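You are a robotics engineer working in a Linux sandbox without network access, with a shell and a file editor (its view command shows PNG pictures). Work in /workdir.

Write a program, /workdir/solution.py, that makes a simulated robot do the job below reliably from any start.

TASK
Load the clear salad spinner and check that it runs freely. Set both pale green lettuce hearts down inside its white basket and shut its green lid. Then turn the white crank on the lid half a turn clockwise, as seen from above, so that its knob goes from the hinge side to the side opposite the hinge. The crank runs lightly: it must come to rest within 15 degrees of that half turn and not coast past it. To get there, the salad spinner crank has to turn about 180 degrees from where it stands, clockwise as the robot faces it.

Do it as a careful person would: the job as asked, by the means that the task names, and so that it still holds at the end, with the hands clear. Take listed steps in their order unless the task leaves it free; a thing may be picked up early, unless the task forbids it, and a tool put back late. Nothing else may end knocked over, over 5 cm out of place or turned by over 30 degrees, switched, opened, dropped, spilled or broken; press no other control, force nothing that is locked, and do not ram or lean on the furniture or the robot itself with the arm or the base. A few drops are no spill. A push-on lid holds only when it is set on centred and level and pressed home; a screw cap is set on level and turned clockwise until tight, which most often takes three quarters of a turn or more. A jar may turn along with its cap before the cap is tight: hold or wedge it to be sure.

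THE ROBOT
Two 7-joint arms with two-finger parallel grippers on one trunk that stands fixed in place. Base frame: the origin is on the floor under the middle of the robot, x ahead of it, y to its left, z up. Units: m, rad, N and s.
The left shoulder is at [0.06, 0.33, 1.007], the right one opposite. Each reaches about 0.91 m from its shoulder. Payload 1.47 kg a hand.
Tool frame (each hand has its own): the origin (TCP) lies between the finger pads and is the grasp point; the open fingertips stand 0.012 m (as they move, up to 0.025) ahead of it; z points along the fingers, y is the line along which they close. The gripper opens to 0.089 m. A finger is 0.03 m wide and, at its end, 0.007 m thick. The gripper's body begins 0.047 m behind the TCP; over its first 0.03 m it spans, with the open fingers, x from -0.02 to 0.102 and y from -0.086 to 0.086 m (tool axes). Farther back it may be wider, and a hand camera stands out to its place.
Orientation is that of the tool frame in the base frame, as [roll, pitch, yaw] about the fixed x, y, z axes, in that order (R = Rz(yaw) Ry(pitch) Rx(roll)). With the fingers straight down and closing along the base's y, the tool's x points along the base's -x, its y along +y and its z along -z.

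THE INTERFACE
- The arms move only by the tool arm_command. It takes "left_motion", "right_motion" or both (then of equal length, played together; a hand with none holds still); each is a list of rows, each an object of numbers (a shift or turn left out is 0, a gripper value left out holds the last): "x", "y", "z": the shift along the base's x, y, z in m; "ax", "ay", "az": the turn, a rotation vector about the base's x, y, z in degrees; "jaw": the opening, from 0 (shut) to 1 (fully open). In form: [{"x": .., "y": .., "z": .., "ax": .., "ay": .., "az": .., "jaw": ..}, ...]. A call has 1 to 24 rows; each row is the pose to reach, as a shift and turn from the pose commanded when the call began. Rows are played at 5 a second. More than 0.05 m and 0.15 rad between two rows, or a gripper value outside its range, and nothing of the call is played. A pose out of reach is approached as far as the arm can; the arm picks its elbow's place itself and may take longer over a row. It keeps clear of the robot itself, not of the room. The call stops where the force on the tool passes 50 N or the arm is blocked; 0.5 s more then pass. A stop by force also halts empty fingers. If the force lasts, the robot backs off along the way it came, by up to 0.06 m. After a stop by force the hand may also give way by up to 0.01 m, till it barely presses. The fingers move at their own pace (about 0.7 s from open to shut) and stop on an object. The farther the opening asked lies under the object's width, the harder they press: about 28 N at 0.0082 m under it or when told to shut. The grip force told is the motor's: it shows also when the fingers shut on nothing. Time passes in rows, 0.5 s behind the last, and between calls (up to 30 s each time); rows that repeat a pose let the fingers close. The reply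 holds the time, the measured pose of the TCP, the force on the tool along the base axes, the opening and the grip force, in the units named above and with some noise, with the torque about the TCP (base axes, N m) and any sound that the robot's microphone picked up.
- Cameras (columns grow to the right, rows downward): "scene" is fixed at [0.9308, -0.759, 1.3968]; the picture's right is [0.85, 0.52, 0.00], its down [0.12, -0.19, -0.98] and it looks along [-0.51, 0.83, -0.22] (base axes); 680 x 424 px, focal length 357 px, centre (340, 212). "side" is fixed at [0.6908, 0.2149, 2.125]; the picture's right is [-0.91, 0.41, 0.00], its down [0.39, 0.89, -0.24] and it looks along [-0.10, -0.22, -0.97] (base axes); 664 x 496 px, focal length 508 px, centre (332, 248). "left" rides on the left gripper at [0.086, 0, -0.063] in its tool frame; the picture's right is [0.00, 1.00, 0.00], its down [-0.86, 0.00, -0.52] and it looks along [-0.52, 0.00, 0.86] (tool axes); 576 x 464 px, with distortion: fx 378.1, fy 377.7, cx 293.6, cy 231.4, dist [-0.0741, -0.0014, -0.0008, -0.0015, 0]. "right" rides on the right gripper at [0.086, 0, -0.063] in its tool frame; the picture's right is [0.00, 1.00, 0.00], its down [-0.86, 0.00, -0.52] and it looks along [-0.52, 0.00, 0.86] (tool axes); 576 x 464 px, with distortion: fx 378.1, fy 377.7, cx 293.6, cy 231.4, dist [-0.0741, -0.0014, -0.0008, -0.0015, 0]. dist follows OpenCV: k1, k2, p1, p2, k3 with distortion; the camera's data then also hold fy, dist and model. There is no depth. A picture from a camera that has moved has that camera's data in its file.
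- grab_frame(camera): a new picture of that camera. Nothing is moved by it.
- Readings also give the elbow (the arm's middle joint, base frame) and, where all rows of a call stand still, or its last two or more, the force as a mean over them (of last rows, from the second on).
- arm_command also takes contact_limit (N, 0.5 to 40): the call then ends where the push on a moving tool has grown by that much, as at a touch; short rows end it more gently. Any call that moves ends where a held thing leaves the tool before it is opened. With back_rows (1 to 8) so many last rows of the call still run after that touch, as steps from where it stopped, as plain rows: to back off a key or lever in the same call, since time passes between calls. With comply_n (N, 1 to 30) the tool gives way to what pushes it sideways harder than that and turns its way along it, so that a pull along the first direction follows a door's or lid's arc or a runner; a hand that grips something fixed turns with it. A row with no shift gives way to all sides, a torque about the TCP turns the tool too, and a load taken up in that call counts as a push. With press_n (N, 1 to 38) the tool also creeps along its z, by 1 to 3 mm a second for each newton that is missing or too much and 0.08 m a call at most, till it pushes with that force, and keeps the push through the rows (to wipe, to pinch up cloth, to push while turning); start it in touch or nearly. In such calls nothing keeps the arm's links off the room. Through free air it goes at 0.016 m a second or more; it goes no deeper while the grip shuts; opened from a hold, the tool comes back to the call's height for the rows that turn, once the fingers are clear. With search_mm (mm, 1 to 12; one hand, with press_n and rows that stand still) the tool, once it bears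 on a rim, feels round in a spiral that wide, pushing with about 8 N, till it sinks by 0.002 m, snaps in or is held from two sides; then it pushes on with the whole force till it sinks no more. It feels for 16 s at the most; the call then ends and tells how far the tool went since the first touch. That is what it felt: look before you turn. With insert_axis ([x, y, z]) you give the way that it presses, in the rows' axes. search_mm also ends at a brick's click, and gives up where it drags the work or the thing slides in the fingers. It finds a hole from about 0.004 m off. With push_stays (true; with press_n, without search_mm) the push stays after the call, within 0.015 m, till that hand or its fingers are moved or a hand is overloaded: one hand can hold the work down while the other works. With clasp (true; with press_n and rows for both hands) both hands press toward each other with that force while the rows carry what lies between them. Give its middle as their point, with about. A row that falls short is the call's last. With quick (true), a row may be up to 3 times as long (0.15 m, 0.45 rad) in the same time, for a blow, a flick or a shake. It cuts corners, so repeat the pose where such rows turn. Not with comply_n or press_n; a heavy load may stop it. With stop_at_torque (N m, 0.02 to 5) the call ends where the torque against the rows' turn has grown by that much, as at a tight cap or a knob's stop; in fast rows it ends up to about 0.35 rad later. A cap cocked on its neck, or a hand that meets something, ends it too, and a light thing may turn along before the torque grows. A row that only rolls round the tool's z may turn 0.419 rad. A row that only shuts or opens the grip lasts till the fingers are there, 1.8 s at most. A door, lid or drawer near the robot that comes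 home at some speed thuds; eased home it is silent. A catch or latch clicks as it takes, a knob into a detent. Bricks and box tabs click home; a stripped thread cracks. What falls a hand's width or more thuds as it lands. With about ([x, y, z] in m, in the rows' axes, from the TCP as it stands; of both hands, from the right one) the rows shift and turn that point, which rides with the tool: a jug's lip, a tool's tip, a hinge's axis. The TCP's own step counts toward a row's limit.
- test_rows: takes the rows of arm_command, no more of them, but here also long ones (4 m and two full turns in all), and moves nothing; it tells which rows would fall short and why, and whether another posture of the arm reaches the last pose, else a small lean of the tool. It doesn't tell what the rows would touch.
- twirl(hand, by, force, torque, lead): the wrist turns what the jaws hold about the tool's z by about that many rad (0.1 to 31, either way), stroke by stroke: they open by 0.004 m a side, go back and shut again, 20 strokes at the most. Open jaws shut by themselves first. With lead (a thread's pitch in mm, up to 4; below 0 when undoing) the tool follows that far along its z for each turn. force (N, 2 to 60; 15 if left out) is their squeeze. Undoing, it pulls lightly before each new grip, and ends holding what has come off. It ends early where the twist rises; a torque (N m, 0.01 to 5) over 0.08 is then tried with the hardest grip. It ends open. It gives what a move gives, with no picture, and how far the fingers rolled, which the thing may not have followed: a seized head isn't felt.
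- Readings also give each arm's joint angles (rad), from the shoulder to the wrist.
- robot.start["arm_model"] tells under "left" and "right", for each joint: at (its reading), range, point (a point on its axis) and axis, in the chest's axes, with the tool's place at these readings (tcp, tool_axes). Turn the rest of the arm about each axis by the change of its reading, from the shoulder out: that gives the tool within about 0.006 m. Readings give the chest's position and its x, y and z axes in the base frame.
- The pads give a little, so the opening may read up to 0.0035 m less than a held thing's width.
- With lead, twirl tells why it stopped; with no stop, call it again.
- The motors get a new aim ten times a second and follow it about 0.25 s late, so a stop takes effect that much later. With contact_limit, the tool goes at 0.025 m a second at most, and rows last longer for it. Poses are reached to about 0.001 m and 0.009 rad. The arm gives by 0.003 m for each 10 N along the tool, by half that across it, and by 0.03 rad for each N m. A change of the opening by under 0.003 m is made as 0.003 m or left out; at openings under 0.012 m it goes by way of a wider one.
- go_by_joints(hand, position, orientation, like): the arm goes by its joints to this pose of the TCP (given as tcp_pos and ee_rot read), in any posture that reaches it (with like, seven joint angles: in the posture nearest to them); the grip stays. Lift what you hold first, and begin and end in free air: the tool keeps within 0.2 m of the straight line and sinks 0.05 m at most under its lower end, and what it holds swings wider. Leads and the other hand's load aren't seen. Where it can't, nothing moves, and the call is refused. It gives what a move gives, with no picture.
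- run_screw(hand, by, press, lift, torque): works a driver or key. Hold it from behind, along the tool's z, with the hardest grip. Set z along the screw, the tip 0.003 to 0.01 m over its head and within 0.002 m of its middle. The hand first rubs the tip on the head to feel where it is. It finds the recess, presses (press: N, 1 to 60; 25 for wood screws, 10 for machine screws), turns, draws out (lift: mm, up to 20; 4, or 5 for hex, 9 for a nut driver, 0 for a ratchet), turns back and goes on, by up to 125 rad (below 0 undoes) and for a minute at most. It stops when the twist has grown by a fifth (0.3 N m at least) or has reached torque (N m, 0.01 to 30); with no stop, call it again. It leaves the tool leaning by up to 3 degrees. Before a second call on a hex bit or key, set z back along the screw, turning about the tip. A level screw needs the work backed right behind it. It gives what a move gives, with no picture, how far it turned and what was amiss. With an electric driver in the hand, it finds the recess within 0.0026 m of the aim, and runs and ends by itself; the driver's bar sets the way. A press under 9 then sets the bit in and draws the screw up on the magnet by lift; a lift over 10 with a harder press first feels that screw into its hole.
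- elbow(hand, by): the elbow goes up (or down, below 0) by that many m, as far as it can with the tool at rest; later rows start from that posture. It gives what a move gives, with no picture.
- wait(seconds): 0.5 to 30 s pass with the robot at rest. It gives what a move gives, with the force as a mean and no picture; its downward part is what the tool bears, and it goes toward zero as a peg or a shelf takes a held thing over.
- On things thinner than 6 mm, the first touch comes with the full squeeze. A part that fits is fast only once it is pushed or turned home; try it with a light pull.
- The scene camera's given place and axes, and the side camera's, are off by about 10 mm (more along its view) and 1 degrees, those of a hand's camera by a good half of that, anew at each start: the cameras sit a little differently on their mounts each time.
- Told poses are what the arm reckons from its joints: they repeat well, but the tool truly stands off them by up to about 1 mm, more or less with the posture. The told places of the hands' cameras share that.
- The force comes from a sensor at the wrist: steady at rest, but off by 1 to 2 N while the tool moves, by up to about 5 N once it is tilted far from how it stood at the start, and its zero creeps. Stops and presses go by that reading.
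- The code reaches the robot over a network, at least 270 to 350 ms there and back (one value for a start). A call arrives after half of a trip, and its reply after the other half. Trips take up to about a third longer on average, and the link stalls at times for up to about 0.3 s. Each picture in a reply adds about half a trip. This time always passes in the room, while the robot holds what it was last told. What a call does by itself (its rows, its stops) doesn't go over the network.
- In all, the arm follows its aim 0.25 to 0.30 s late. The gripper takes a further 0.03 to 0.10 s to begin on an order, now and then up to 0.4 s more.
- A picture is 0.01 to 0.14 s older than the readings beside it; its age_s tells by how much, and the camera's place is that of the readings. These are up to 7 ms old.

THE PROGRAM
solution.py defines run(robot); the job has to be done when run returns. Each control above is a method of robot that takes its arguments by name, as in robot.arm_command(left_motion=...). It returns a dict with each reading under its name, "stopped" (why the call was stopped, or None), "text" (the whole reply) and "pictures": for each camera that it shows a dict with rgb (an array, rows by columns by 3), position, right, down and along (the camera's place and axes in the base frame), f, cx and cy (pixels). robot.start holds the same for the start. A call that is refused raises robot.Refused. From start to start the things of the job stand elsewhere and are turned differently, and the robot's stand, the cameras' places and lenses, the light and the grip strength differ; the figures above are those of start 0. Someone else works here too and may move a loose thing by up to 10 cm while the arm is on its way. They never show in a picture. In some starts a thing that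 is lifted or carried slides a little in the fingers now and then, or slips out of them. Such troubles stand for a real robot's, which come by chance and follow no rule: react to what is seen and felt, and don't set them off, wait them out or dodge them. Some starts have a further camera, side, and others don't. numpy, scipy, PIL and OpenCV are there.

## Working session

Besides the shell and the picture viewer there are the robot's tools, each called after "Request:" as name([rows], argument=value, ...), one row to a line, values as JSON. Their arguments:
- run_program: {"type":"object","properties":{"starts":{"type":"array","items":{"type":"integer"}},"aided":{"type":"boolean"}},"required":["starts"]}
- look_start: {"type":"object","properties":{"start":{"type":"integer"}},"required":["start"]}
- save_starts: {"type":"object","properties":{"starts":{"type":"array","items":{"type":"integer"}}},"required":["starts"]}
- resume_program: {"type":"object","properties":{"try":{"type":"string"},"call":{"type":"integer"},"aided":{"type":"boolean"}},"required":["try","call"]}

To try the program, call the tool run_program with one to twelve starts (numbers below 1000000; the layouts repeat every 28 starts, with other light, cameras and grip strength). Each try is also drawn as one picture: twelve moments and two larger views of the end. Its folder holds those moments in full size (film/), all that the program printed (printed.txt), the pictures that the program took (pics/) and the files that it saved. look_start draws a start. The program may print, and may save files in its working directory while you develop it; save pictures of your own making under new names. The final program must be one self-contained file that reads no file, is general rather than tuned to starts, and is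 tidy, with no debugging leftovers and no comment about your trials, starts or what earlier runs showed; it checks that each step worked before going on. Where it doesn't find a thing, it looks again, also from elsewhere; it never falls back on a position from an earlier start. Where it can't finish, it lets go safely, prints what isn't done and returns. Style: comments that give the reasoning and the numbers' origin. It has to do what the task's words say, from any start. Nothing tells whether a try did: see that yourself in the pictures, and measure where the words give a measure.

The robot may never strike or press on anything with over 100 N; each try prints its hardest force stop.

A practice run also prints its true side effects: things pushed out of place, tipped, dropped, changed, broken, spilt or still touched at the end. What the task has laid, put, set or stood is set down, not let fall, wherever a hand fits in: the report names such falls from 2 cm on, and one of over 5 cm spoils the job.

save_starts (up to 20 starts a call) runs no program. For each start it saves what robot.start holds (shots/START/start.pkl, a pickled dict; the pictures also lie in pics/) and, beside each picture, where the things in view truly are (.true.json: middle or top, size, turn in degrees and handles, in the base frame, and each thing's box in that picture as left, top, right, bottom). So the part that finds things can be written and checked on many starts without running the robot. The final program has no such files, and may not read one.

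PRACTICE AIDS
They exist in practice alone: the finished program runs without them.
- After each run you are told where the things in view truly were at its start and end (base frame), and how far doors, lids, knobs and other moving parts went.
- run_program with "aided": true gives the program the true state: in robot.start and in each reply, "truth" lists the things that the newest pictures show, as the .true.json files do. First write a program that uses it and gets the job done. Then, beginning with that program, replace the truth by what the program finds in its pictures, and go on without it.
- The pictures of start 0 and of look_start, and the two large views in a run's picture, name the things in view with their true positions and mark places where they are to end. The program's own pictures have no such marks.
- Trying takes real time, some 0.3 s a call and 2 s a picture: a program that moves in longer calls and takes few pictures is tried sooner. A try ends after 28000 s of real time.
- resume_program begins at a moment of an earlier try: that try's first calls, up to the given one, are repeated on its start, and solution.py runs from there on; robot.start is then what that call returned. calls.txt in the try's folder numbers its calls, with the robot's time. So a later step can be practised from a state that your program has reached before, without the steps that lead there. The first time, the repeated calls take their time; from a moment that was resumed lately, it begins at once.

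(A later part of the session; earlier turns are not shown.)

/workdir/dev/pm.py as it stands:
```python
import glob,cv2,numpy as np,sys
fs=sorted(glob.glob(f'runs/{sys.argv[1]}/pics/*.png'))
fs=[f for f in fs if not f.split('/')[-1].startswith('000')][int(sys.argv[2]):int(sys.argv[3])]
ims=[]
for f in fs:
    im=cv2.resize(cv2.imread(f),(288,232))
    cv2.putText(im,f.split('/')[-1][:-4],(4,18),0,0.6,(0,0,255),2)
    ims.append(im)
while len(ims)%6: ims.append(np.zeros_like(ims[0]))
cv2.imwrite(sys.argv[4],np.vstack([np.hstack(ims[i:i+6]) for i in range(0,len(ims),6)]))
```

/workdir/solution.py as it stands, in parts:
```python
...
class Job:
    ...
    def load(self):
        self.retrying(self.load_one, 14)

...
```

View /tmp/a.png

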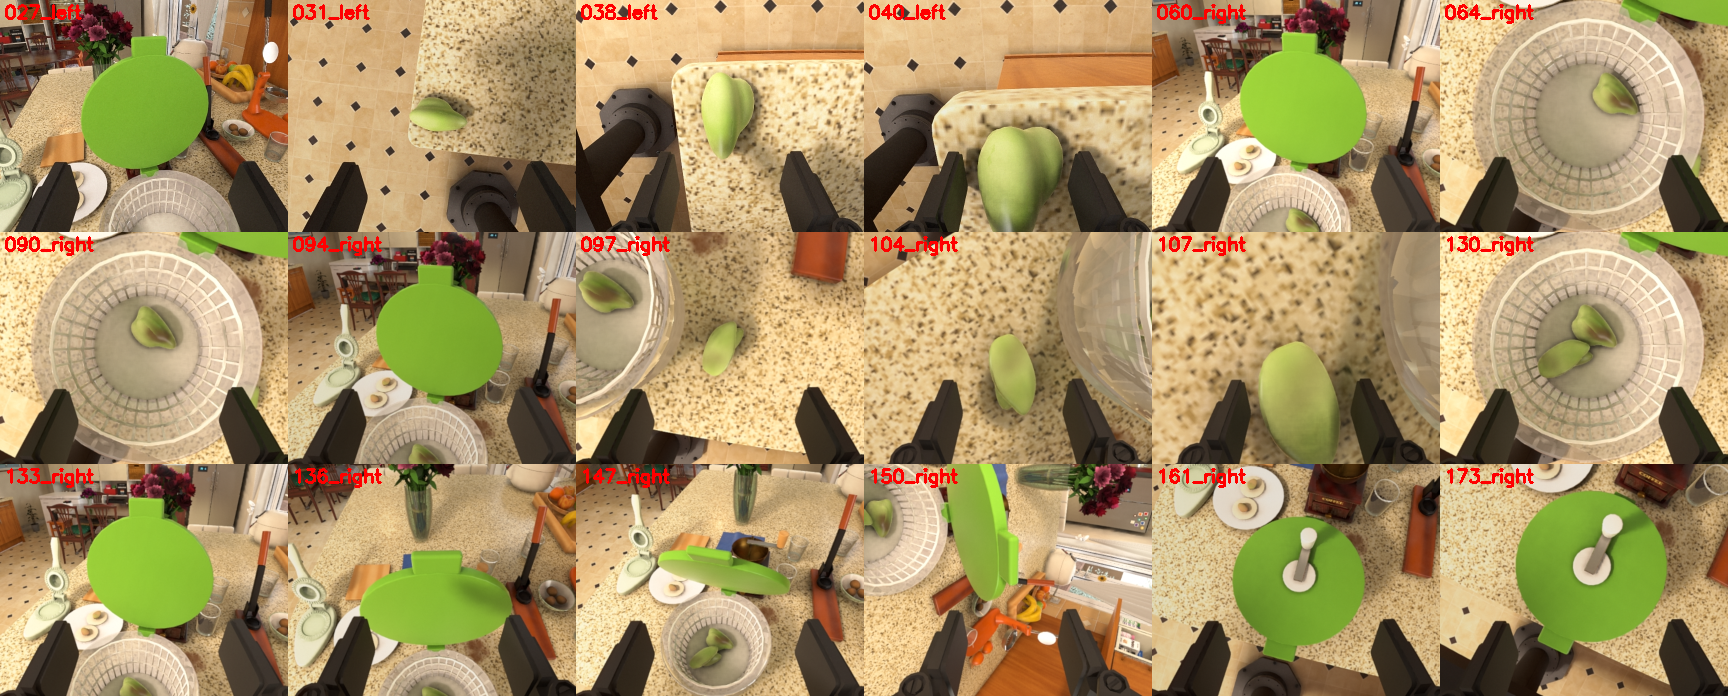

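View /tmp/b.png

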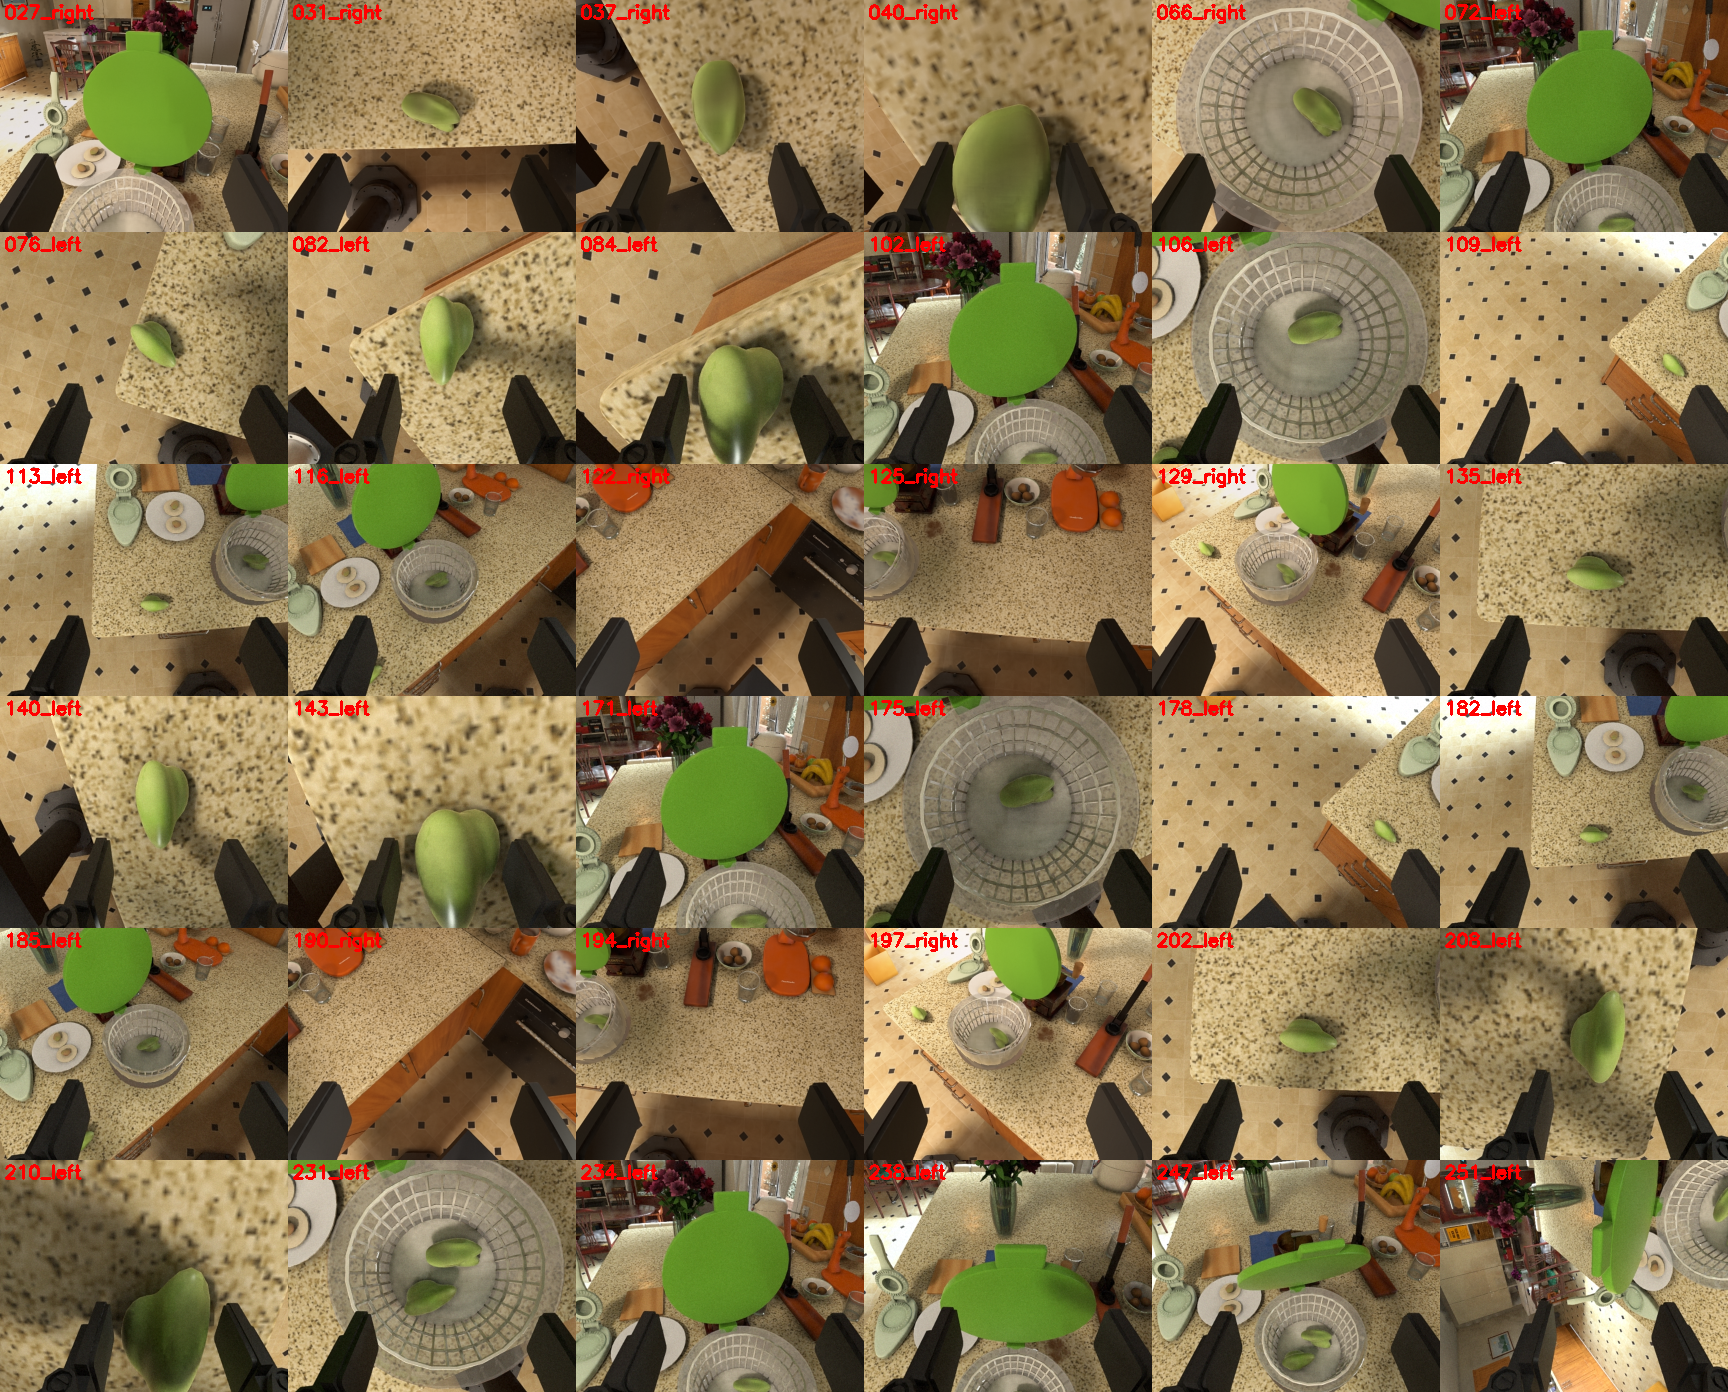

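Request:
run_program(starts=[4016,4017,4019,4020,4021,4022,4024,4025,4026,4028,4029,4031])

```text
start 4016: the program ran to its end; ended at 262 s after 136 calls; force stops 0; side effects: none; picture: runs/050_start4016/film.png
truly, at the start (base frame, m): lettuce heart middle [0.664, 0.388, 0.932], turned 170.0 degrees; salad spinner basket inside top [0.65, 0.0, 0.926], turned -90.0 degrees; lettuce heart middle [0.641, -0.485, 0.93], turned 119.0 degrees; salad spinner lid middle [0.782, 0.0, 1.172], turned to 90.0 degrees (shut 0.0, open 100.0); salad spinner crank middle [0.808, 0.0, 1.137], turned to -90.0 degrees (shut 0.0, open 360.0)
truly, at the end (base frame, m): lettuce heart middle [0.617, 0.017, 0.948], turned -147.0 degrees; salad spinner basket inside top [0.649, 0.001, 0.926], turned -59.0 degrees; lettuce heart middle [0.675, -0.023, 0.946], turned 155.0 degrees; salad spinner lid middle [0.645, 0.001, 1.044], turned to -0.0 degrees (shut 0.0, open 100.0); salad spinner crank middle [0.618, 0.001, 1.07], turned to 89.7 degrees (shut 0.0, open 360.0)
truly, parts that move: salad spinner lid turns from 0 (shut) to 100 (open) degrees: 90 at the start, -0 to 90 on the way, -0 at the end; salad spinner crank turns from 0 (shut) to 360 (open) degrees: -90 at the start, -90 to 89.7 on the way, 89.7 at the end; salad spinner basket turns from 0 (shut) to 360 (open) degrees: -0 at the start, -0 to 688.1 on the way, 688.1 at the end; dumpling press lever turns from 0 (shut) to 105 (open) degrees: 105 at the start, 105 to 105 on the way, 105 at the end; peninsula top drawer slides from 0 (shut) to 408 (open) mm: 0 at the start, 0 to 0 on the way, 0 at the end; peninsula third drawer slides from 0 (shut) to 408 (open) mm: 0 at the start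, 0 to 0 on the way, 0 at the end; coffee mill crank turns from 0 (shut) to 360 (open) degrees: 0 at the start, 0 to 0 on the way, 0 at the end; coffee mill drawer slides from 0 (shut) to 75 (open) mm: 0 at the start, 0 to 0 on the way, 0 at the end
Done: both hearts are in the basket, the lid is shut and the crank has made half a turn.

start 4017: the program ran to its end; ended at 291 s after 145 calls; force stops 0; side effects: none; picture: runs/050_start4017/film.png
truly, at the start (base frame, m): lettuce heart middle [0.551, 0.206, 0.932], turned 140.0 degrees; salad spinner basket inside top [0.65, 0.0, 0.926], turned -90.0 degrees; lettuce heart middle [0.598, -0.48, 0.93], turned 72.0 degrees; salad spinner lid middle [0.782, 0.0, 1.172], turned to 90.0 degrees (shut 0.0, open 100.0); salad spinner crank middle [0.808, 0.0, 1.137], turned to -90.0 degrees (shut 0.0, open 360.0)
truly, at the end (base frame, m): lettuce heart middle [0.686, -0.01, 0.948], turned 162.0 degrees; salad spinner basket inside top [0.65, 0.0, 0.926], turned -51.0 degrees; lettuce heart middle [0.625, -0.018, 0.946], turned 85.0 degrees; salad spinner lid middle [0.646, 0.0, 1.044], turned to -0.0 degrees (shut 0.0, open 100.0); salad spinner crank middle [0.619, 0.0, 1.07], turned to 88.9 degrees (shut 0.0, open 360.0)
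truly, parts that move: salad spinner lid turns from 0 (shut) to 100 (open) degrees: 90 at the start, -0 to 90 on the way, -0 at the end; salad spinner crank turns from 0 (shut) to 360 (open) degrees: -90 at the start, -90 to 88.9 on the way, 88.9 at the end; salad spinner basket turns from 0 (shut) to 360 (open) degrees: -0 at the start, -0.5 to 680.8 on the way, 680.8 at the end; coffee mill crank turns from 0 (shut) to 360 (open) degrees: 0 at the start, 0 to 0 on the way, 0 at the end; coffee mill drawer slides from 0 (shut) to 75 (open) mm: 0 at the start, 0 to 0 on the way, 0 at the end; peninsula top drawer slides from 0 (shut) to 408 (open) mm: 0 at the start, 0 to 0 on the way, 0 at the end; peninsula third drawer slides from 0 (shut) to 408 (open) mm: 0 at the start, 0 to 0 on the way, 0 at the end; dumpling press lever turns from 0 (shut) to 105 (open) degrees: 105 at the start, 105 to 105 on the way, 105 at the end
Done: both hearts are in the basket, the lid is shut and the crank has made half a turn.

start 4019: the program ran to its end; ended at 273 s after 135 calls; force stops 0; side effects: none; picture: runs/050_start4019/film.png
truly, at the start (base frame, m): lettuce heart middle [0.518, 0.346, 0.932], turned -132.0 degrees; salad spinner basket inside top [0.65, -0.05, 0.926], turned -90.0 degrees; lettuce heart middle [0.612, -0.398, 0.93], turned -3.0 degrees; salad spinner lid middle [0.782, -0.05, 1.172], turned to 90.0 degrees (shut 0.0, open 100.0); salad spinner crank middle [0.808, -0.05, 1.137], turned to -90.0 degrees (shut 0.0, open 360.0)
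truly, at the end (base frame, m): lettuce heart middle [0.683, -0.067, 0.948], turned -85.0 degrees; salad spinner basket inside top [0.651, -0.05, 0.926], turned -53.0 degrees; lettuce heart middle [0.613, -0.047, 0.946], turned -4.0 degrees; salad spinner lid middle [0.647, -0.05, 1.044], turned to -0.0 degrees (shut 0.0, open 100.0); salad spinner crank middle [0.619, -0.049, 1.07], turned to 91.2 degrees (shut 0.0, open 360.0)
truly, parts that move: salad spinner lid turns from 0 (shut) to 100 (open) degrees: 90 at the start, -0 to 90 on the way, -0 at the end; salad spinner crank turns from 0 (shut) to 360 (open) degrees: -90 at the start, -90 to 91.2 on the way, 91.2 at the end; salad spinner basket turns from 0 (shut) to 360 (open) degrees: -0 at the start, -8.5 to 682.9 on the way, 682.9 at the end; peninsula top drawer slides from 0 (shut) to 408 (open) mm: 0 at the start, 0 to 0 on the way, 0 at the end; dumpling press lever turns from 0 (shut) to 105 (open) degrees: 105 at the start, 105 to 105 on the way, 105 at the end; peninsula third drawer slides from 0 (shut) to 408 (open) mm: 0 at the start, 0 to 0 on the way, 0 at the end; coffee mill crank turns from 0 (shut) to 360 (open) degrees: 0 at the start, 0 to 0 on the way, 0 at the end; coffee mill drawer slides from 0 (shut) to 75 (open) mm: 0 at the start, 0 to 0 on the way, 0 at the end
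Done: both hearts are in the basket, the lid is shut and the crank has made half a turn.

start 4020: the program ran to its end; ended at 277 s after 138 calls; force stops 0; side effects: none; picture: runs/050_start4020/film.png
truly, at the start (base frame, m): lettuce heart middle [0.611, 0.194, 0.932], turned -137.0 degrees; salad spinner basket inside top [0.65, 0.0, 0.926], turned -90.0 degrees; lettuce heart middle [0.61, -0.444, 0.93], turned 52.0 degrees; salad spinner lid middle [0.782, 0.0, 1.172], turned to 90.0 degrees (shut 0.0, open 100.0); salad spinner crank middle [0.808, 0.0, 1.137], turned to -90.0 degrees (shut 0.0, open 360.0)
truly, at the end (base frame, m): lettuce heart middle [0.676, 0.005, 0.948], turned -98.0 degrees; salad spinner basket inside top [0.65, 0.0, 0.926], turned -67.0 degrees; lettuce heart middle [0.616, 0.021, 0.946], turned 129.0 degrees; salad spinner lid middle [0.646, 0.0, 1.044], turned to -0.0 degrees (shut 0.0, open 100.0); salad spinner crank middle [0.619, 0.002, 1.07], turned to 91.7 degrees (shut 0.0, open 360.0)
truly, parts that move: salad spinner lid turns from 0 (shut) to 100 (open) degrees: 90 at the start, -0 to 90.1 on the way, -0 at the end; salad spinner crank turns from 0 (shut) to 360 (open) degrees: -90 at the start, -90 to 91.7 on the way, 91.7 at the end; salad spinner basket turns from 0 (shut) to 360 (open) degrees: -0 at the start, -0 to 696.9 on the way, 696.9 at the end; peninsula top drawer slides from 0 (shut) to 408 (open) mm: 0 at the start, 0 to 0 on the way, 0 at the end; dumpling press lever turns from 0 (shut) to 105 (open) degrees: 105 at the start, 105 to 105 on the way, 105 at the end; coffee mill drawer slides from 0 (shut) to 75 (open) mm: 0 at the start, 0 to 0 on the way, 0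 at the end; peninsula third drawer slides from 0 (shut) to 408 (open) mm: 0 at the start, 0 to 0 on the way, 0 at the end; coffee mill crank turns from 0 (shut) to 360 (open) degrees: 0 at the start, 0 to 0 on the way, 0 at the end
Done: both hearts are in the basket, the lid is shut and the crank has made half a turn.

start 4021: the program ran to its end; ended at 270 s after 137 calls; force stops 0; side effects: none; picture: runs/050_start4021/film.png
truly, at the start (base frame, m): lettuce heart middle [0.643, 0.451, 0.932], turned 155.0 degrees; salad spinner basket inside top [0.65, 0.0, 0.926], turned -90.0 degrees; lettuce heart middle [0.543, -0.344, 0.93], turned 55.0 degrees; salad spinner lid middle [0.782, 0.0, 1.172], turned to 90.0 degrees (shut 0.0, open 100.0); salad spinner crank middle [0.808, 0.0, 1.137], turned to -90.0 degrees (shut 0.0, open 360.0)
truly, at the end (base frame, m): lettuce heart middle [0.684, -0.006, 0.948], turned 151.0 degrees; salad spinner basket inside top [0.649, 0.001, 0.926], turned -55.0 degrees; lettuce heart middle [0.623, -0.011, 0.946], turned 82.0 degrees; salad spinner lid middle [0.645, 0.001, 1.044], turned to -0.0 degrees (shut 0.0, open 100.0); salad spinner crank middle [0.617, 0.001, 1.07], turned to 89.4 degrees (shut 0.0, open 360.0)
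truly, parts that move: salad spinner lid turns from 0 (shut) to 100 (open) degrees: 90 at the start, -0 to 90 on the way, -0 at the end; salad spinner crank turns from 0 (shut) to 360 (open) degrees: -90 at the start, -90 to 89.4 on the way, 89.4 at the end; salad spinner basket turns from 0 (shut) to 360 (open) degrees: -0 at the start, -0.3 to 684.3 on the way, 684.3 at the end; coffee mill crank turns from 0 (shut) to 360 (open) degrees: 0 at the start, 0 to 0 on the way, 0 at the end; coffee mill drawer slides from 0 (shut) to 75 (open) mm: 0 at the start, 0 to 0 on the way, 0 at the end; peninsula top drawer slides from 0 (shut) to 408 (open) mm: 0 at the start, 0 to 0 on the way, 0 at the end; peninsula third drawer slides from 0 (shut) to 408 (open) mm: 0 at the start, 0 to 0 on the way, 0 at the end; dumpling press lever turns from 0 (shut) to 105 (open) degrees: 105 at the start, 105 to 105 on the way, 105 at the end
Done: both hearts are in the basket, the lid is shut and the crank has made half a turn.

start 4022: the program ran to its end; ended at 296 s after 144 calls; force stops 0; side effects: none; picture: runs/050_start4022/film.png
truly, at the start (base frame, m): lettuce heart middle [0.703, 0.396, 0.932], turned -88.0 degrees; salad spinner basket inside top [0.65, 0.0, 0.926], turned -90.0 degrees; lettuce heart middle [0.589, -0.476, 0.93], turned -116.0 degrees; salad spinner lid middle [0.782, 0.0, 1.172], turned to 90.0 degrees (shut 0.0, open 100.0); salad spinner crank middle [0.808, 0.0, 1.137], turned to -90.0 degrees (shut 0.0, open 360.0)
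truly, at the end (base frame, m): lettuce heart middle [0.632, 0.038, 0.948], turned -67.0 degrees; salad spinner basket inside top [0.65, 0.0, 0.926], turned -50.0 degrees; lettuce heart middle [0.671, -0.023, 0.946], turned -94.0 degrees; salad spinner lid middle [0.646, 0.0, 1.044], turned to -0.0 degrees (shut 0.0, open 100.0); salad spinner crank middle [0.618, -0.001, 1.07], turned to 88.7 degrees (shut 0.0, open 360.0)
truly, parts that move: salad spinner lid turns from 0 (shut) to 100 (open) degrees: 90 at the start, -0 to 90 on the way, -0 at the end; salad spinner crank turns from 0 (shut) to 360 (open) degrees: -90 at the start, -90 to 88.7 on the way, 88.7 at the end; salad spinner basket turns from 0 (shut) to 360 (open) degrees: -0 at the start, -1.4 to 679.3 on the way, 679.3 at the end; coffee mill crank turns from 0 (shut) to 360 (open) degrees: 0 at the start, 0 to 0 on the way, 0 at the end; coffee mill drawer slides from 0 (shut) to 75 (open) mm: 0 at the start, 0 to 0 on the way, 0 at the end; peninsula top drawer slides from 0 (shut) to 408 (open) mm: 0 at the start, 0 to 0 on the way, 0 at the end; dumpling press lever turns from 0 (shut) to 105 (open) degrees: 105 at the start, 105 to 105 on the way, 105 at the end; nutcracker lever turns from 0 (shut) to 105 (open) degrees: 105 at the start, 105 to 105 on the way, 105 at the end
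Done: both hearts are in the basket, the lid is shut and the crank has made half a turn.

start 4024: the program ran to its end; ended at 308 s after 161 calls; force stops 0; side effects: none; picture: runs/050_start4024/film.png
truly, at the start (base frame, m): lettuce heart middle [0.701, -0.172, 0.932], turned 154.0 degrees; salad spinner basket inside top [0.46, -0.46, 0.926], turned -135.0 degrees; lettuce heart middle [0.178, -0.6, 0.93], turned -100.0 degrees; salad spinner lid middle [0.553, -0.553, 1.172], turned to 90.0 degrees (shut 0.0, open 100.0); salad spinner crank middle [0.572, -0.572, 1.137], turned to -90.0 degrees (shut 0.0, open 360.0); salad spinner basket middle [0.46, -0.46, 0.958], turned to -0.0 degrees (shut 0.0, open 360.0); salad spinner middle [0.464, -0.464, 0.975], turned -135.0 degrees
truly, at the end (base frame, m): lettuce heart middle [0.449, -0.425, 0.948], turned 160.0 degrees; salad spinner basket inside top [0.46, -0.46, 0.926], turned -91.0 degrees; lettuce heart middle [0.455, -0.497, 0.946], turned -92.0 degrees; salad spinner lid middle [0.457, -0.458, 1.044], turned to -0.0 degrees (shut 0.0, open 100.0); salad spinner crank middle [0.437, -0.439, 1.07], turned to 88.3 degrees (shut 0.0, open 360.0); salad spinner basket middle [0.46, -0.46, 0.958], turned to 675.5 degrees (shut 0.0, open 360.0); salad spinner middle [0.464, -0.465, 0.975], turned -135.0 degrees
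truly, parts that move: salad spinner lid turns from 0 (shut) to 100 (open) degrees: 90 at the start, -0 to 90 on the way, -0 at the end; salad spinner crank turns from 0 (shut) to 360 (open) degrees: -90 at the start, -90 to 88.3 on the way, 88.3 at the end; salad spinner basket turns from 0 (shut) to 360 (open) degrees: -0 at the start, -0.6 to 675.5 on the way, 675.5 at the end; coffee mill crank turns from 0 (shut) to 360 (open) degrees: 0 at the start, 0 to 0 on the way, 0 at the end; dumpling press lever turns from 0 (shut) to 105 (open) degrees: 105 at the start, 105 to 105 on the way, 105 at the end; peninsula top drawer slides from 0 (shut) to 408 (open) mm: 0 at the start, 0 to 0 on the way, 0 at the end; peninsula third drawer slides from 0 (shut) to 408 (open) mm: 0 at the start, 0 to 0 on the way, 0 at the end; coffee mill drawer slides from 0 (shut) to 75 (open) mm: 0 at the start, 0 to 0 on the way, 0 at the end
Done: both hearts are in the basket, the lid is shut and the crank has made half a turn.

start 4025: the program ran to its end; ended at 285 s after 139 calls; force stops 0; side effects: none; picture: runs/050_start4025/film.png
truly, at the start (base frame, m): lettuce heart middle [0.685, 0.299, 0.932], turned 157.0 degrees; salad spinner basket inside top [0.65, 0.0, 0.926], turned -90.0 degrees; lettuce heart middle [0.61, -0.478, 0.93], turned -25.0 degrees; salad spinner lid middle [0.782, 0.0, 1.172], turned to 90.0 degrees (shut 0.0, open 100.0); salad spinner crank middle [0.808, 0.0, 1.137], turned to -90.0 degrees (shut 0.0, open 360.0)
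truly, at the end (base frame, m): lettuce heart middle [0.664, -0.029, 0.948], turned 138.0 degrees; salad spinner basket inside top [0.651, 0.0, 0.926], turned -53.0 degrees; lettuce heart middle [0.632, 0.028, 0.946], turned -8.0 degrees; salad spinner lid middle [0.647, 0.0, 1.044], turned to -0.0 degrees (shut 0.0, open 100.0); salad spinner crank middle [0.619, -0.001, 1.07], turned to 88.1 degrees (shut 0.0, open 360.0)
truly, parts that move: salad spinner lid turns from 0 (shut) to 100 (open) degrees: 90 at the start, -0 to 90 on the way, -0 at the end; salad spinner crank turns from 0 (shut) to 360 (open) degrees: -90 at the start, -90 to 88.1 on the way, 88.1 at the end; salad spinner basket turns from 0 (shut) to 360 (open) degrees: -0 at the start, -0.4 to 683.2 on the way, 683.2 at the end; coffee mill crank turns from 0 (shut) to 360 (open) degrees: 0 at the start, 0 to 0 on the way, 0 at the end; coffee mill drawer slides from 0 (shut) to 75 (open) mm: 0 at the start, 0 to 0 on the way, 0 at the end; peninsula top drawer slides from 0 (shut) to 408 (open) mm: 0 at the start, 0 to 0 on the way, 0 at the end; peninsula third drawer slides from 0 (shut) to 408 (open) mm: 0 at the start, 0 to 0 on the way, 0 at the end; dumpling press lever turns from 0 (shut) to 105 (open) degrees: 105 at the start, 105 to 105 on the way, 105 at the end
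Done: both hearts are in the basket, the lid is shut and the crank has made half a turn.

start 4026: the program ran to its end; ended at 284 s after 142 calls; force stops 0; side effects: none; picture: runs/050_start4026/film.png
truly, at the start (base frame, m): lettuce heart middle [0.674, 0.338, 0.932], turned -13.0 degrees; salad spinner basket inside top [0.65, 0.0, 0.926], turned -90.0 degrees; lettuce heart middle [0.552, -0.484, 0.93], turned -88.0 degrees; salad spinner lid middle [0.782, 0.0, 1.172], turned to 90.0 degrees (shut 0.0, open 100.0); salad spinner crank middle [0.808, 0.0, 1.137], turned to -90.0 degrees (shut 0.0, open 360.0)
truly, at the end (base frame, m): lettuce heart middle [0.64, -0.024, 0.948], turned 42.0 degrees; salad spinner basket inside top [0.651, 0.0, 0.926], turned -77.0 degrees; lettuce heart middle [0.624, 0.028, 0.946], turned -14.0 degrees; salad spinner lid middle [0.647, 0.0, 1.044], turned to -0.0 degrees (shut 0.0, open 100.0); salad spinner crank middle [0.62, 0.002, 1.07], turned to 91.9 degrees (shut 0.0, open 360.0)
truly, parts that move: salad spinner lid turns from 0 (shut) to 100 (open) degrees: 90 at the start, -0 to 90 on the way, -0 at the end; salad spinner crank turns from 0 (shut) to 360 (open) degrees: -90 at the start, -90 to 91.9 on the way, 91.9 at the end; salad spinner basket turns from 0 (shut) to 360 (open) degrees: -0 at the start, -0 to 706.4 on the way, 706.4 at the end; dumpling press lever turns from 0 (shut) to 105 (open) degrees: 105 at the start, 105 to 105 on the way, 105 at the end; peninsula top drawer slides from 0 (shut) to 408 (open) mm: 0 at the start, 0 to 0 on the way, 0 at the end; peninsula third drawer slides from 0 (shut) to 408 (open) mm: 0 at the start, 0 to 0 on the way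, 0 at the end; coffee mill drawer slides from 0 (shut) to 75 (open) mm: 0 at the start, 0 to 0 on the way, 0 at the end; coffee mill crank turns from 0 (shut) to 360 (open) degrees: 0 at the start, 0 to 0 on the way, 0 at the end
Done: both hearts are in the basket, the lid is shut and the crank has made half a turn.

start 4028: the program ran to its end; ended at 292 s after 143 calls; force stops 0; side effects: none; picture: runs/050_start4028/film.png
truly, at the start (base frame, m): lettuce heart middle [0.656, 0.285, 0.932], turned -24.0 degrees; salad spinner basket inside top [0.65, 0.0, 0.926], turned -90.0 degrees; lettuce heart middle [0.678, -0.397, 0.93], turned 142.0 degrees; salad spinner lid middle [0.782, 0.0, 1.172], turned to 90.0 degrees (shut 0.0, open 100.0); salad spinner crank middle [0.808, 0.0, 1.137], turned to -90.0 degrees (shut 0.0, open 360.0)
truly, at the end (base frame, m): lettuce heart middle [0.625, -0.016, 0.948], turned 0.0 degrees; salad spinner basket inside top [0.65, 0.0, 0.926], turned -54.0 degrees; lettuce heart middle [0.682, 0.027, 0.946], turned -156.0 degrees; salad spinner lid middle [0.646, 0.0, 1.044], turned to -0.0 degrees (shut 0.0, open 100.0); salad spinner crank middle [0.619, -0.001, 1.07], turned to 89.1 degrees (shut 0.0, open 360.0)
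truly, parts that move: salad spinner lid turns from 0 (shut) to 100 (open) degrees: 90 at the start, -0 to 90 on the way, -0 at the end; salad spinner crank turns from 0 (shut) to 360 (open) degrees: -90 at the start, -90 to 89.1 on the way, 89.1 at the end; salad spinner basket turns from 0 (shut) to 360 (open) degrees: -0 at the start, -0 to 684.1 on the way, 684.1 at the end; peninsula top drawer slides from 0 (shut) to 408 (open) mm: 0 at the start, 0 to 0 on the way, 0 at the end; dumpling press lever turns from 0 (shut) to 105 (open) degrees: 105 at the start, 105 to 105 on the way, 105 at the end; coffee mill drawer slides from 0 (shut) to 75 (open) mm: 0 at the start, 0 to 0 on the way, 0 at the end; peninsula third drawer slides from 0 (shut) to 408 (open) mm: 0 at the start, 0 to 0 on the way, 0 at the end; coffee mill crank turns from 0 (shut) to 360 (open) degrees: 0 at the start, 0 to 0 on the way, 0 at the end
Done: both hearts are in the basket, the lid is shut and the crank has made half a turn.

start 4029: the program ran to its end; ended at 547 s after 304 calls; force stops 0; side effects: none; picture: runs/050_start4029/film.png
truly, at the start (base frame, m): lettuce heart middle [0.675, 0.39, 0.932], turned 64.0 degrees; salad spinner basket inside top [0.65, -0.05, 0.926], turned -90.0 degrees; lettuce heart middle [0.824, -0.272, 0.93], turned 9.0 degrees; salad spinner lid middle [0.782, -0.05, 1.172], turned to 90.0 degrees (shut 0.0, open 100.0); salad spinner crank middle [0.808, -0.05, 1.137], turned to -90.0 degrees (shut 0.0, open 360.0)
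truly, at the end (base frame, m): lettuce heart middle [0.668, -0.079, 0.938], turned 139.0 degrees; salad spinner basket inside top [0.651, -0.051, 0.926], turned -55.0 degrees; lettuce heart middle [0.646, -0.021, 0.946], turned 34.0 degrees; salad spinner lid middle [0.647, -0.051, 1.044], turned to -0.0 degrees (shut 0.0, open 100.0); salad spinner crank middle [0.619, -0.051, 1.07], turned to 89.7 degrees (shut 0.0, open 360.0)
truly, parts that move: salad spinner lid turns from 0 (shut) to 100 (open) degrees: 90 at the start, -0 to 90 on the way, -0 at the end; salad spinner crank turns from 0 (shut) to 360 (open) degrees: -90 at the start, -90 to 89.7 on the way, 89.7 at the end; salad spinner basket turns from 0 (shut) to 360 (open) degrees: -0 at the start, -0.3 to 683.8 on the way, 683.8 at the end; coffee mill crank turns from 0 (shut) to 360 (open) degrees: 0 at the start, 0 to 0 on the way, 0 at the end; nutcracker lever turns from 0 (shut) to 105 (open) degrees: 105 at the start, 105 to 105 on the way, 105 at the end; coffee mill drawer slides from 0 (shut) to 75 (open) mm: 0 at the start, 0 to 0 on the way, 0 at the end; peninsula top drawer slides from 0 (shut) to 408 (open) mm: 0 at the start, 0 to 0 on the way, 0 at the end; peninsula third drawer slides from 0 (shut) to 408 (open) mm: 0 at the start, 0 to 0 on the way, 0 at the end
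Trying again: what the left hand held slipped out of its fingers
Trying again: what the left hand held slipped out of its fingers
Done: both hearts are in the basket, the lid is shut and the crank has made half a turn.

start 4031: the program ran to its end; ended at 285 s after 141 calls; force stops 0; side effects: none; picture: runs/050_start4031/film.png
truly, at the start (base frame, m): lettuce heart middle [0.666, 0.419, 0.932], turned 61.0 degrees; salad spinner basket inside top [0.7, 0.0, 0.926], turned -90.0 degrees; lettuce heart middle [0.596, -0.466, 0.93], turned 153.0 degrees; salad spinner lid middle [0.832, 0.0, 1.172], turned to 90.0 degrees (shut 0.0, open 100.0); salad spinner crank middle [0.858, 0.0, 1.137], turned to -90.0 degrees (shut 0.0, open 360.0)
truly, at the end (base frame, m): lettuce heart middle [0.689, 0.048, 0.948], turned 77.0 degrees; salad spinner basket inside top [0.695, 0.002, 0.926], turned -58.0 degrees; lettuce heart middle [0.725, -0.006, 0.946], turned -161.0 degrees; salad spinner lid middle [0.691, 0.003, 1.044], turned to -0.0 degrees (shut 0.0, open 100.0); salad spinner crank middle [0.663, 0.004, 1.07], turned to 89.1 degrees (shut 0.0, open 360.0)
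truly, parts that move: salad spinner lid turns from 0 (shut) to 100 (open) degrees: 90 at the start, -0 to 90 on the way, -0 at the end; salad spinner crank turns from 0 (shut) to 360 (open) degrees: -90 at the start, -90 to 89.1 on the way, 89.1 at the end; salad spinner basket turns from 0 (shut) to 360 (open) degrees: -0 at the start, -0.4 to 684.9 on the way, 684.9 at the end; coffee mill crank turns from 0 (shut) to 360 (open) degrees: 0 at the start, 0 to 0 on the way, 0 at the end; coffee mill drawer slides from 0 (shut) to 75 (open) mm: 0 at the start, 0 to 0 on the way, 0 at the end; peninsula top drawer slides from 0 (shut) to 408 (open) mm: 0 at the start, 0 to 0 on the way, 0 at the end; dumpling press lever turns from 0 (shut) to 105 (open) degrees: 105 at the start, 105 to 105 on the way, 105 at the end
Done: both hearts are in the basket, the lid is shut and the crank has made half a turn.
```

```bash
cd /workdir; cmp solution.py dev/good_v8.py && echo same; python - <<'E'
import glob,json,numpy as np,re
def hearts(L):
    out=[]
    for f in glob.glob(f'shots/{L}/**/*.true.json',recursive=True):
        d=json.load(open(f)); d=d if isinstance(d,list) else d.get('things',d)
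        for t in d:
            if 'lettuce heart'==t.get('name') and 'middle' in t and not any(np.allclose(t['middle'],o,atol=.003) for o in out): out.append(t['middle'])
    return np.array(out)
res=[]
for r in sorted(glob.glob('runs/04[1239]_*')+glob.glob('runs/050_*')+glob.glob('runs/03[78]_*')):
    s=int(r.split('start')[1]); H=hearts(s%28); T=[]
    for f in sorted(glob.glob(r+'/pics/*t.json')):
        j=json.load(open(f))
        if 'position' not in j: continue
        A=np.array([j['right'],j['down'],j['along']]).T@np.array([[0,1,0],[-.855,0,-.519],[-.519,0,.855]])
        t=np.array(j['position'])-A@[.086,0,-.063]
        if t[2]<0.96: T.append(t)
    res.append((s,[round(float(min(np.linalg.norm((t-h)[:2]) for t in T)),3) for h in H]))
print(len(res),'tries; hearts per try',set(len(d) for _,d in res),'; largest distance between a first grasp and the start place:',sorted(res,key=lambda x:-max(x[1]))[:3])
E
```

```text
sameTraceback (most recent call last):
  File "<stdin>", line 19, in <module>
  File "<stdin>", line 19, in <lambda>
ValueError: max() iterable argument is empty
```

```bash
cd /workdir; find . -name "*.true.json" | head -3; f=$(find . -name "*.true.json" | head -1); head -c 500 $f; echo; python dev/pm.py 050_start4029 6 54 /tmp/b.png; python -c "
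import cv2; im=cv2.imread('/tmp/b.png'); cv2.imwrite('/tmp/b.png',cv2.resize(im,None,fx=.75,fy=.75,interpolation=cv2.INTER_AREA))"
```

```text
./shots/3/pics/000_side.true.json
./shots/3/pics/000_scene.true.json
./shots/3/pics/000_right.true.json
{"time_s": 0.0, "things": [{"name": "lettuce heart", "centre": [0.376, 0.557, 0.932], "size": [0.085, 0.05, 0.046], "yaw": 26.0, "tilt": 7, "foot_top_z": [0.904, 0.96], "box": [338, 369, 376, 397]}, {"name": "salad spinner basket inside", "top": [0.495, 0.424, 0.926], "size": [0.15, 0.15], "yaw": -45.0}, {"name": "lettuce heart", "centre": [0.684, 0.123, 0.93], "size": [0.085, 0.05, 0.046], "yaw": 27.0, "tilt": 15, "foot_top_z": [0.901, 0.959], "box": [194, 203, 230, 223]}, {"name": "salad spinn
```

View /tmp/b.png

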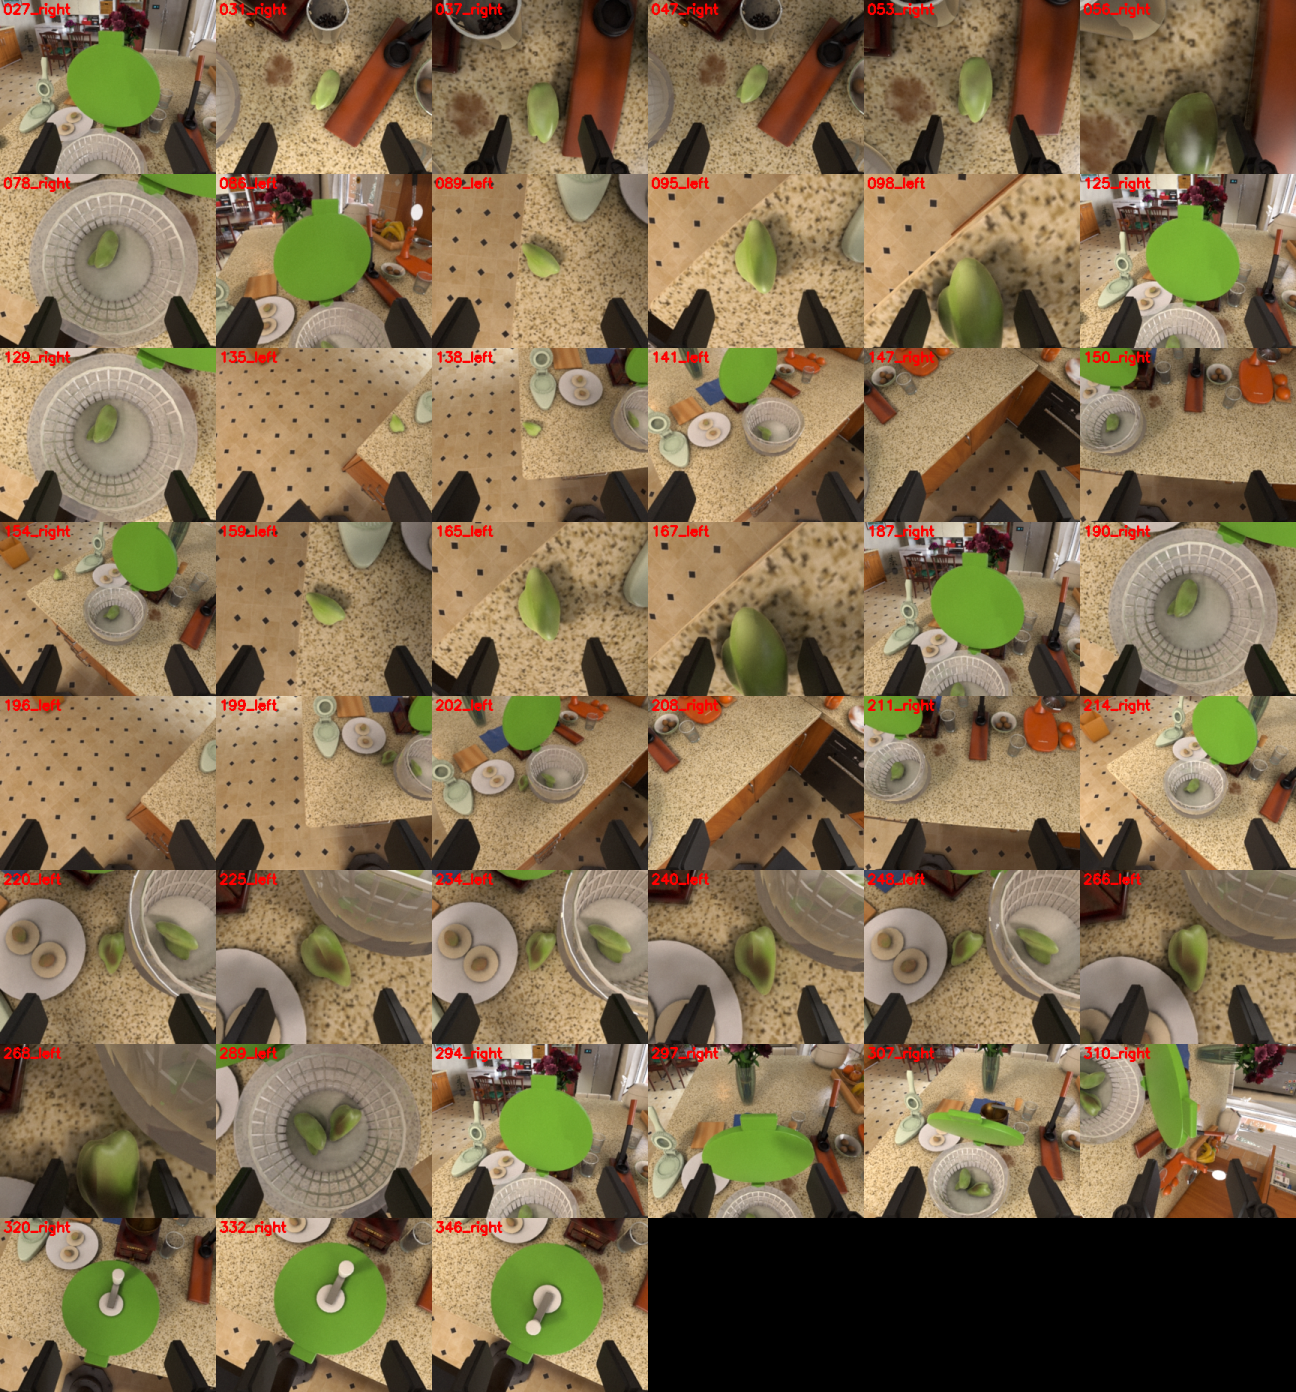

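```bash
cd /workdir; python - <<'E'
import glob,json,numpy as np
def hearts(L):
    out=[]
    for f in glob.glob(f'shots/{L}/pics/*.true.json'):
        for t in json.load(open(f))['things']:
            if t['name']=='lettuce heart' and not any(np.allclose(t['centre'],o,atol=.003) for o in out): out.append(t['centre'])
    return np.array(out)
res=[]
for r in sorted(glob.glob('runs/04[1239]_*')+glob.glob('runs/050_*')+glob.glob('runs/03[78]_*')):
    s=int(r.split('start')[1]); H=hearts(s%28); T=[]
    for f in sorted(glob.glob(r+'/pics/*t.json')):
        j=json.load(open(f))
        if 'position' not in j: continue
        A=np.array([j['right'],j['down'],j['along']]).T@np.array([[0,1,0],[-.855,0,-.519],[-.519,0,.855]])
        t=np.array(j['position'])-A@[.086,0,-.063]
        if t[2]<0.96: T.append(t)
    res.append((s,[round(float(min(np.linalg.norm((t-h)[:2]) for t in T)),3) for h in H]))
print(len(res),'tries; hearts per try',set(len(d) for _,d in res)); print(sorted(res,key=lambda x:-max(x[1]))[:6])
E
grep -c slipped runs/049_*/printed.txt runs/050_*/printed.txt | grep -v ":0"; cmp solution.py runs/050_start4031/solution.py && echo "solution.py is the file that was run"; grep -n -i -E "trial|start [0-9]|run [0-9]|debug|note\(" solution.py
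```

```text
73 tries; hearts per try {2}
[(3021, [0.004, 0.018]), (2321, [0.006, 0.017]), (3004, [0.004, 0.016]), (4029, [0.005, 0.013]), (3032, [0.005, 0.009]), (301, [0.004, 0.007])]
runs/049_start3024/printed.txt:1
runs/049_start3025/printed.txt:2
runs/049_start3033/printed.txt:1
runs/049_start3034/printed.txt:1
runs/049_start3035/printed.txt:1
runs/050_start4029/printed.txt:2
solution.py is the file that was run
```

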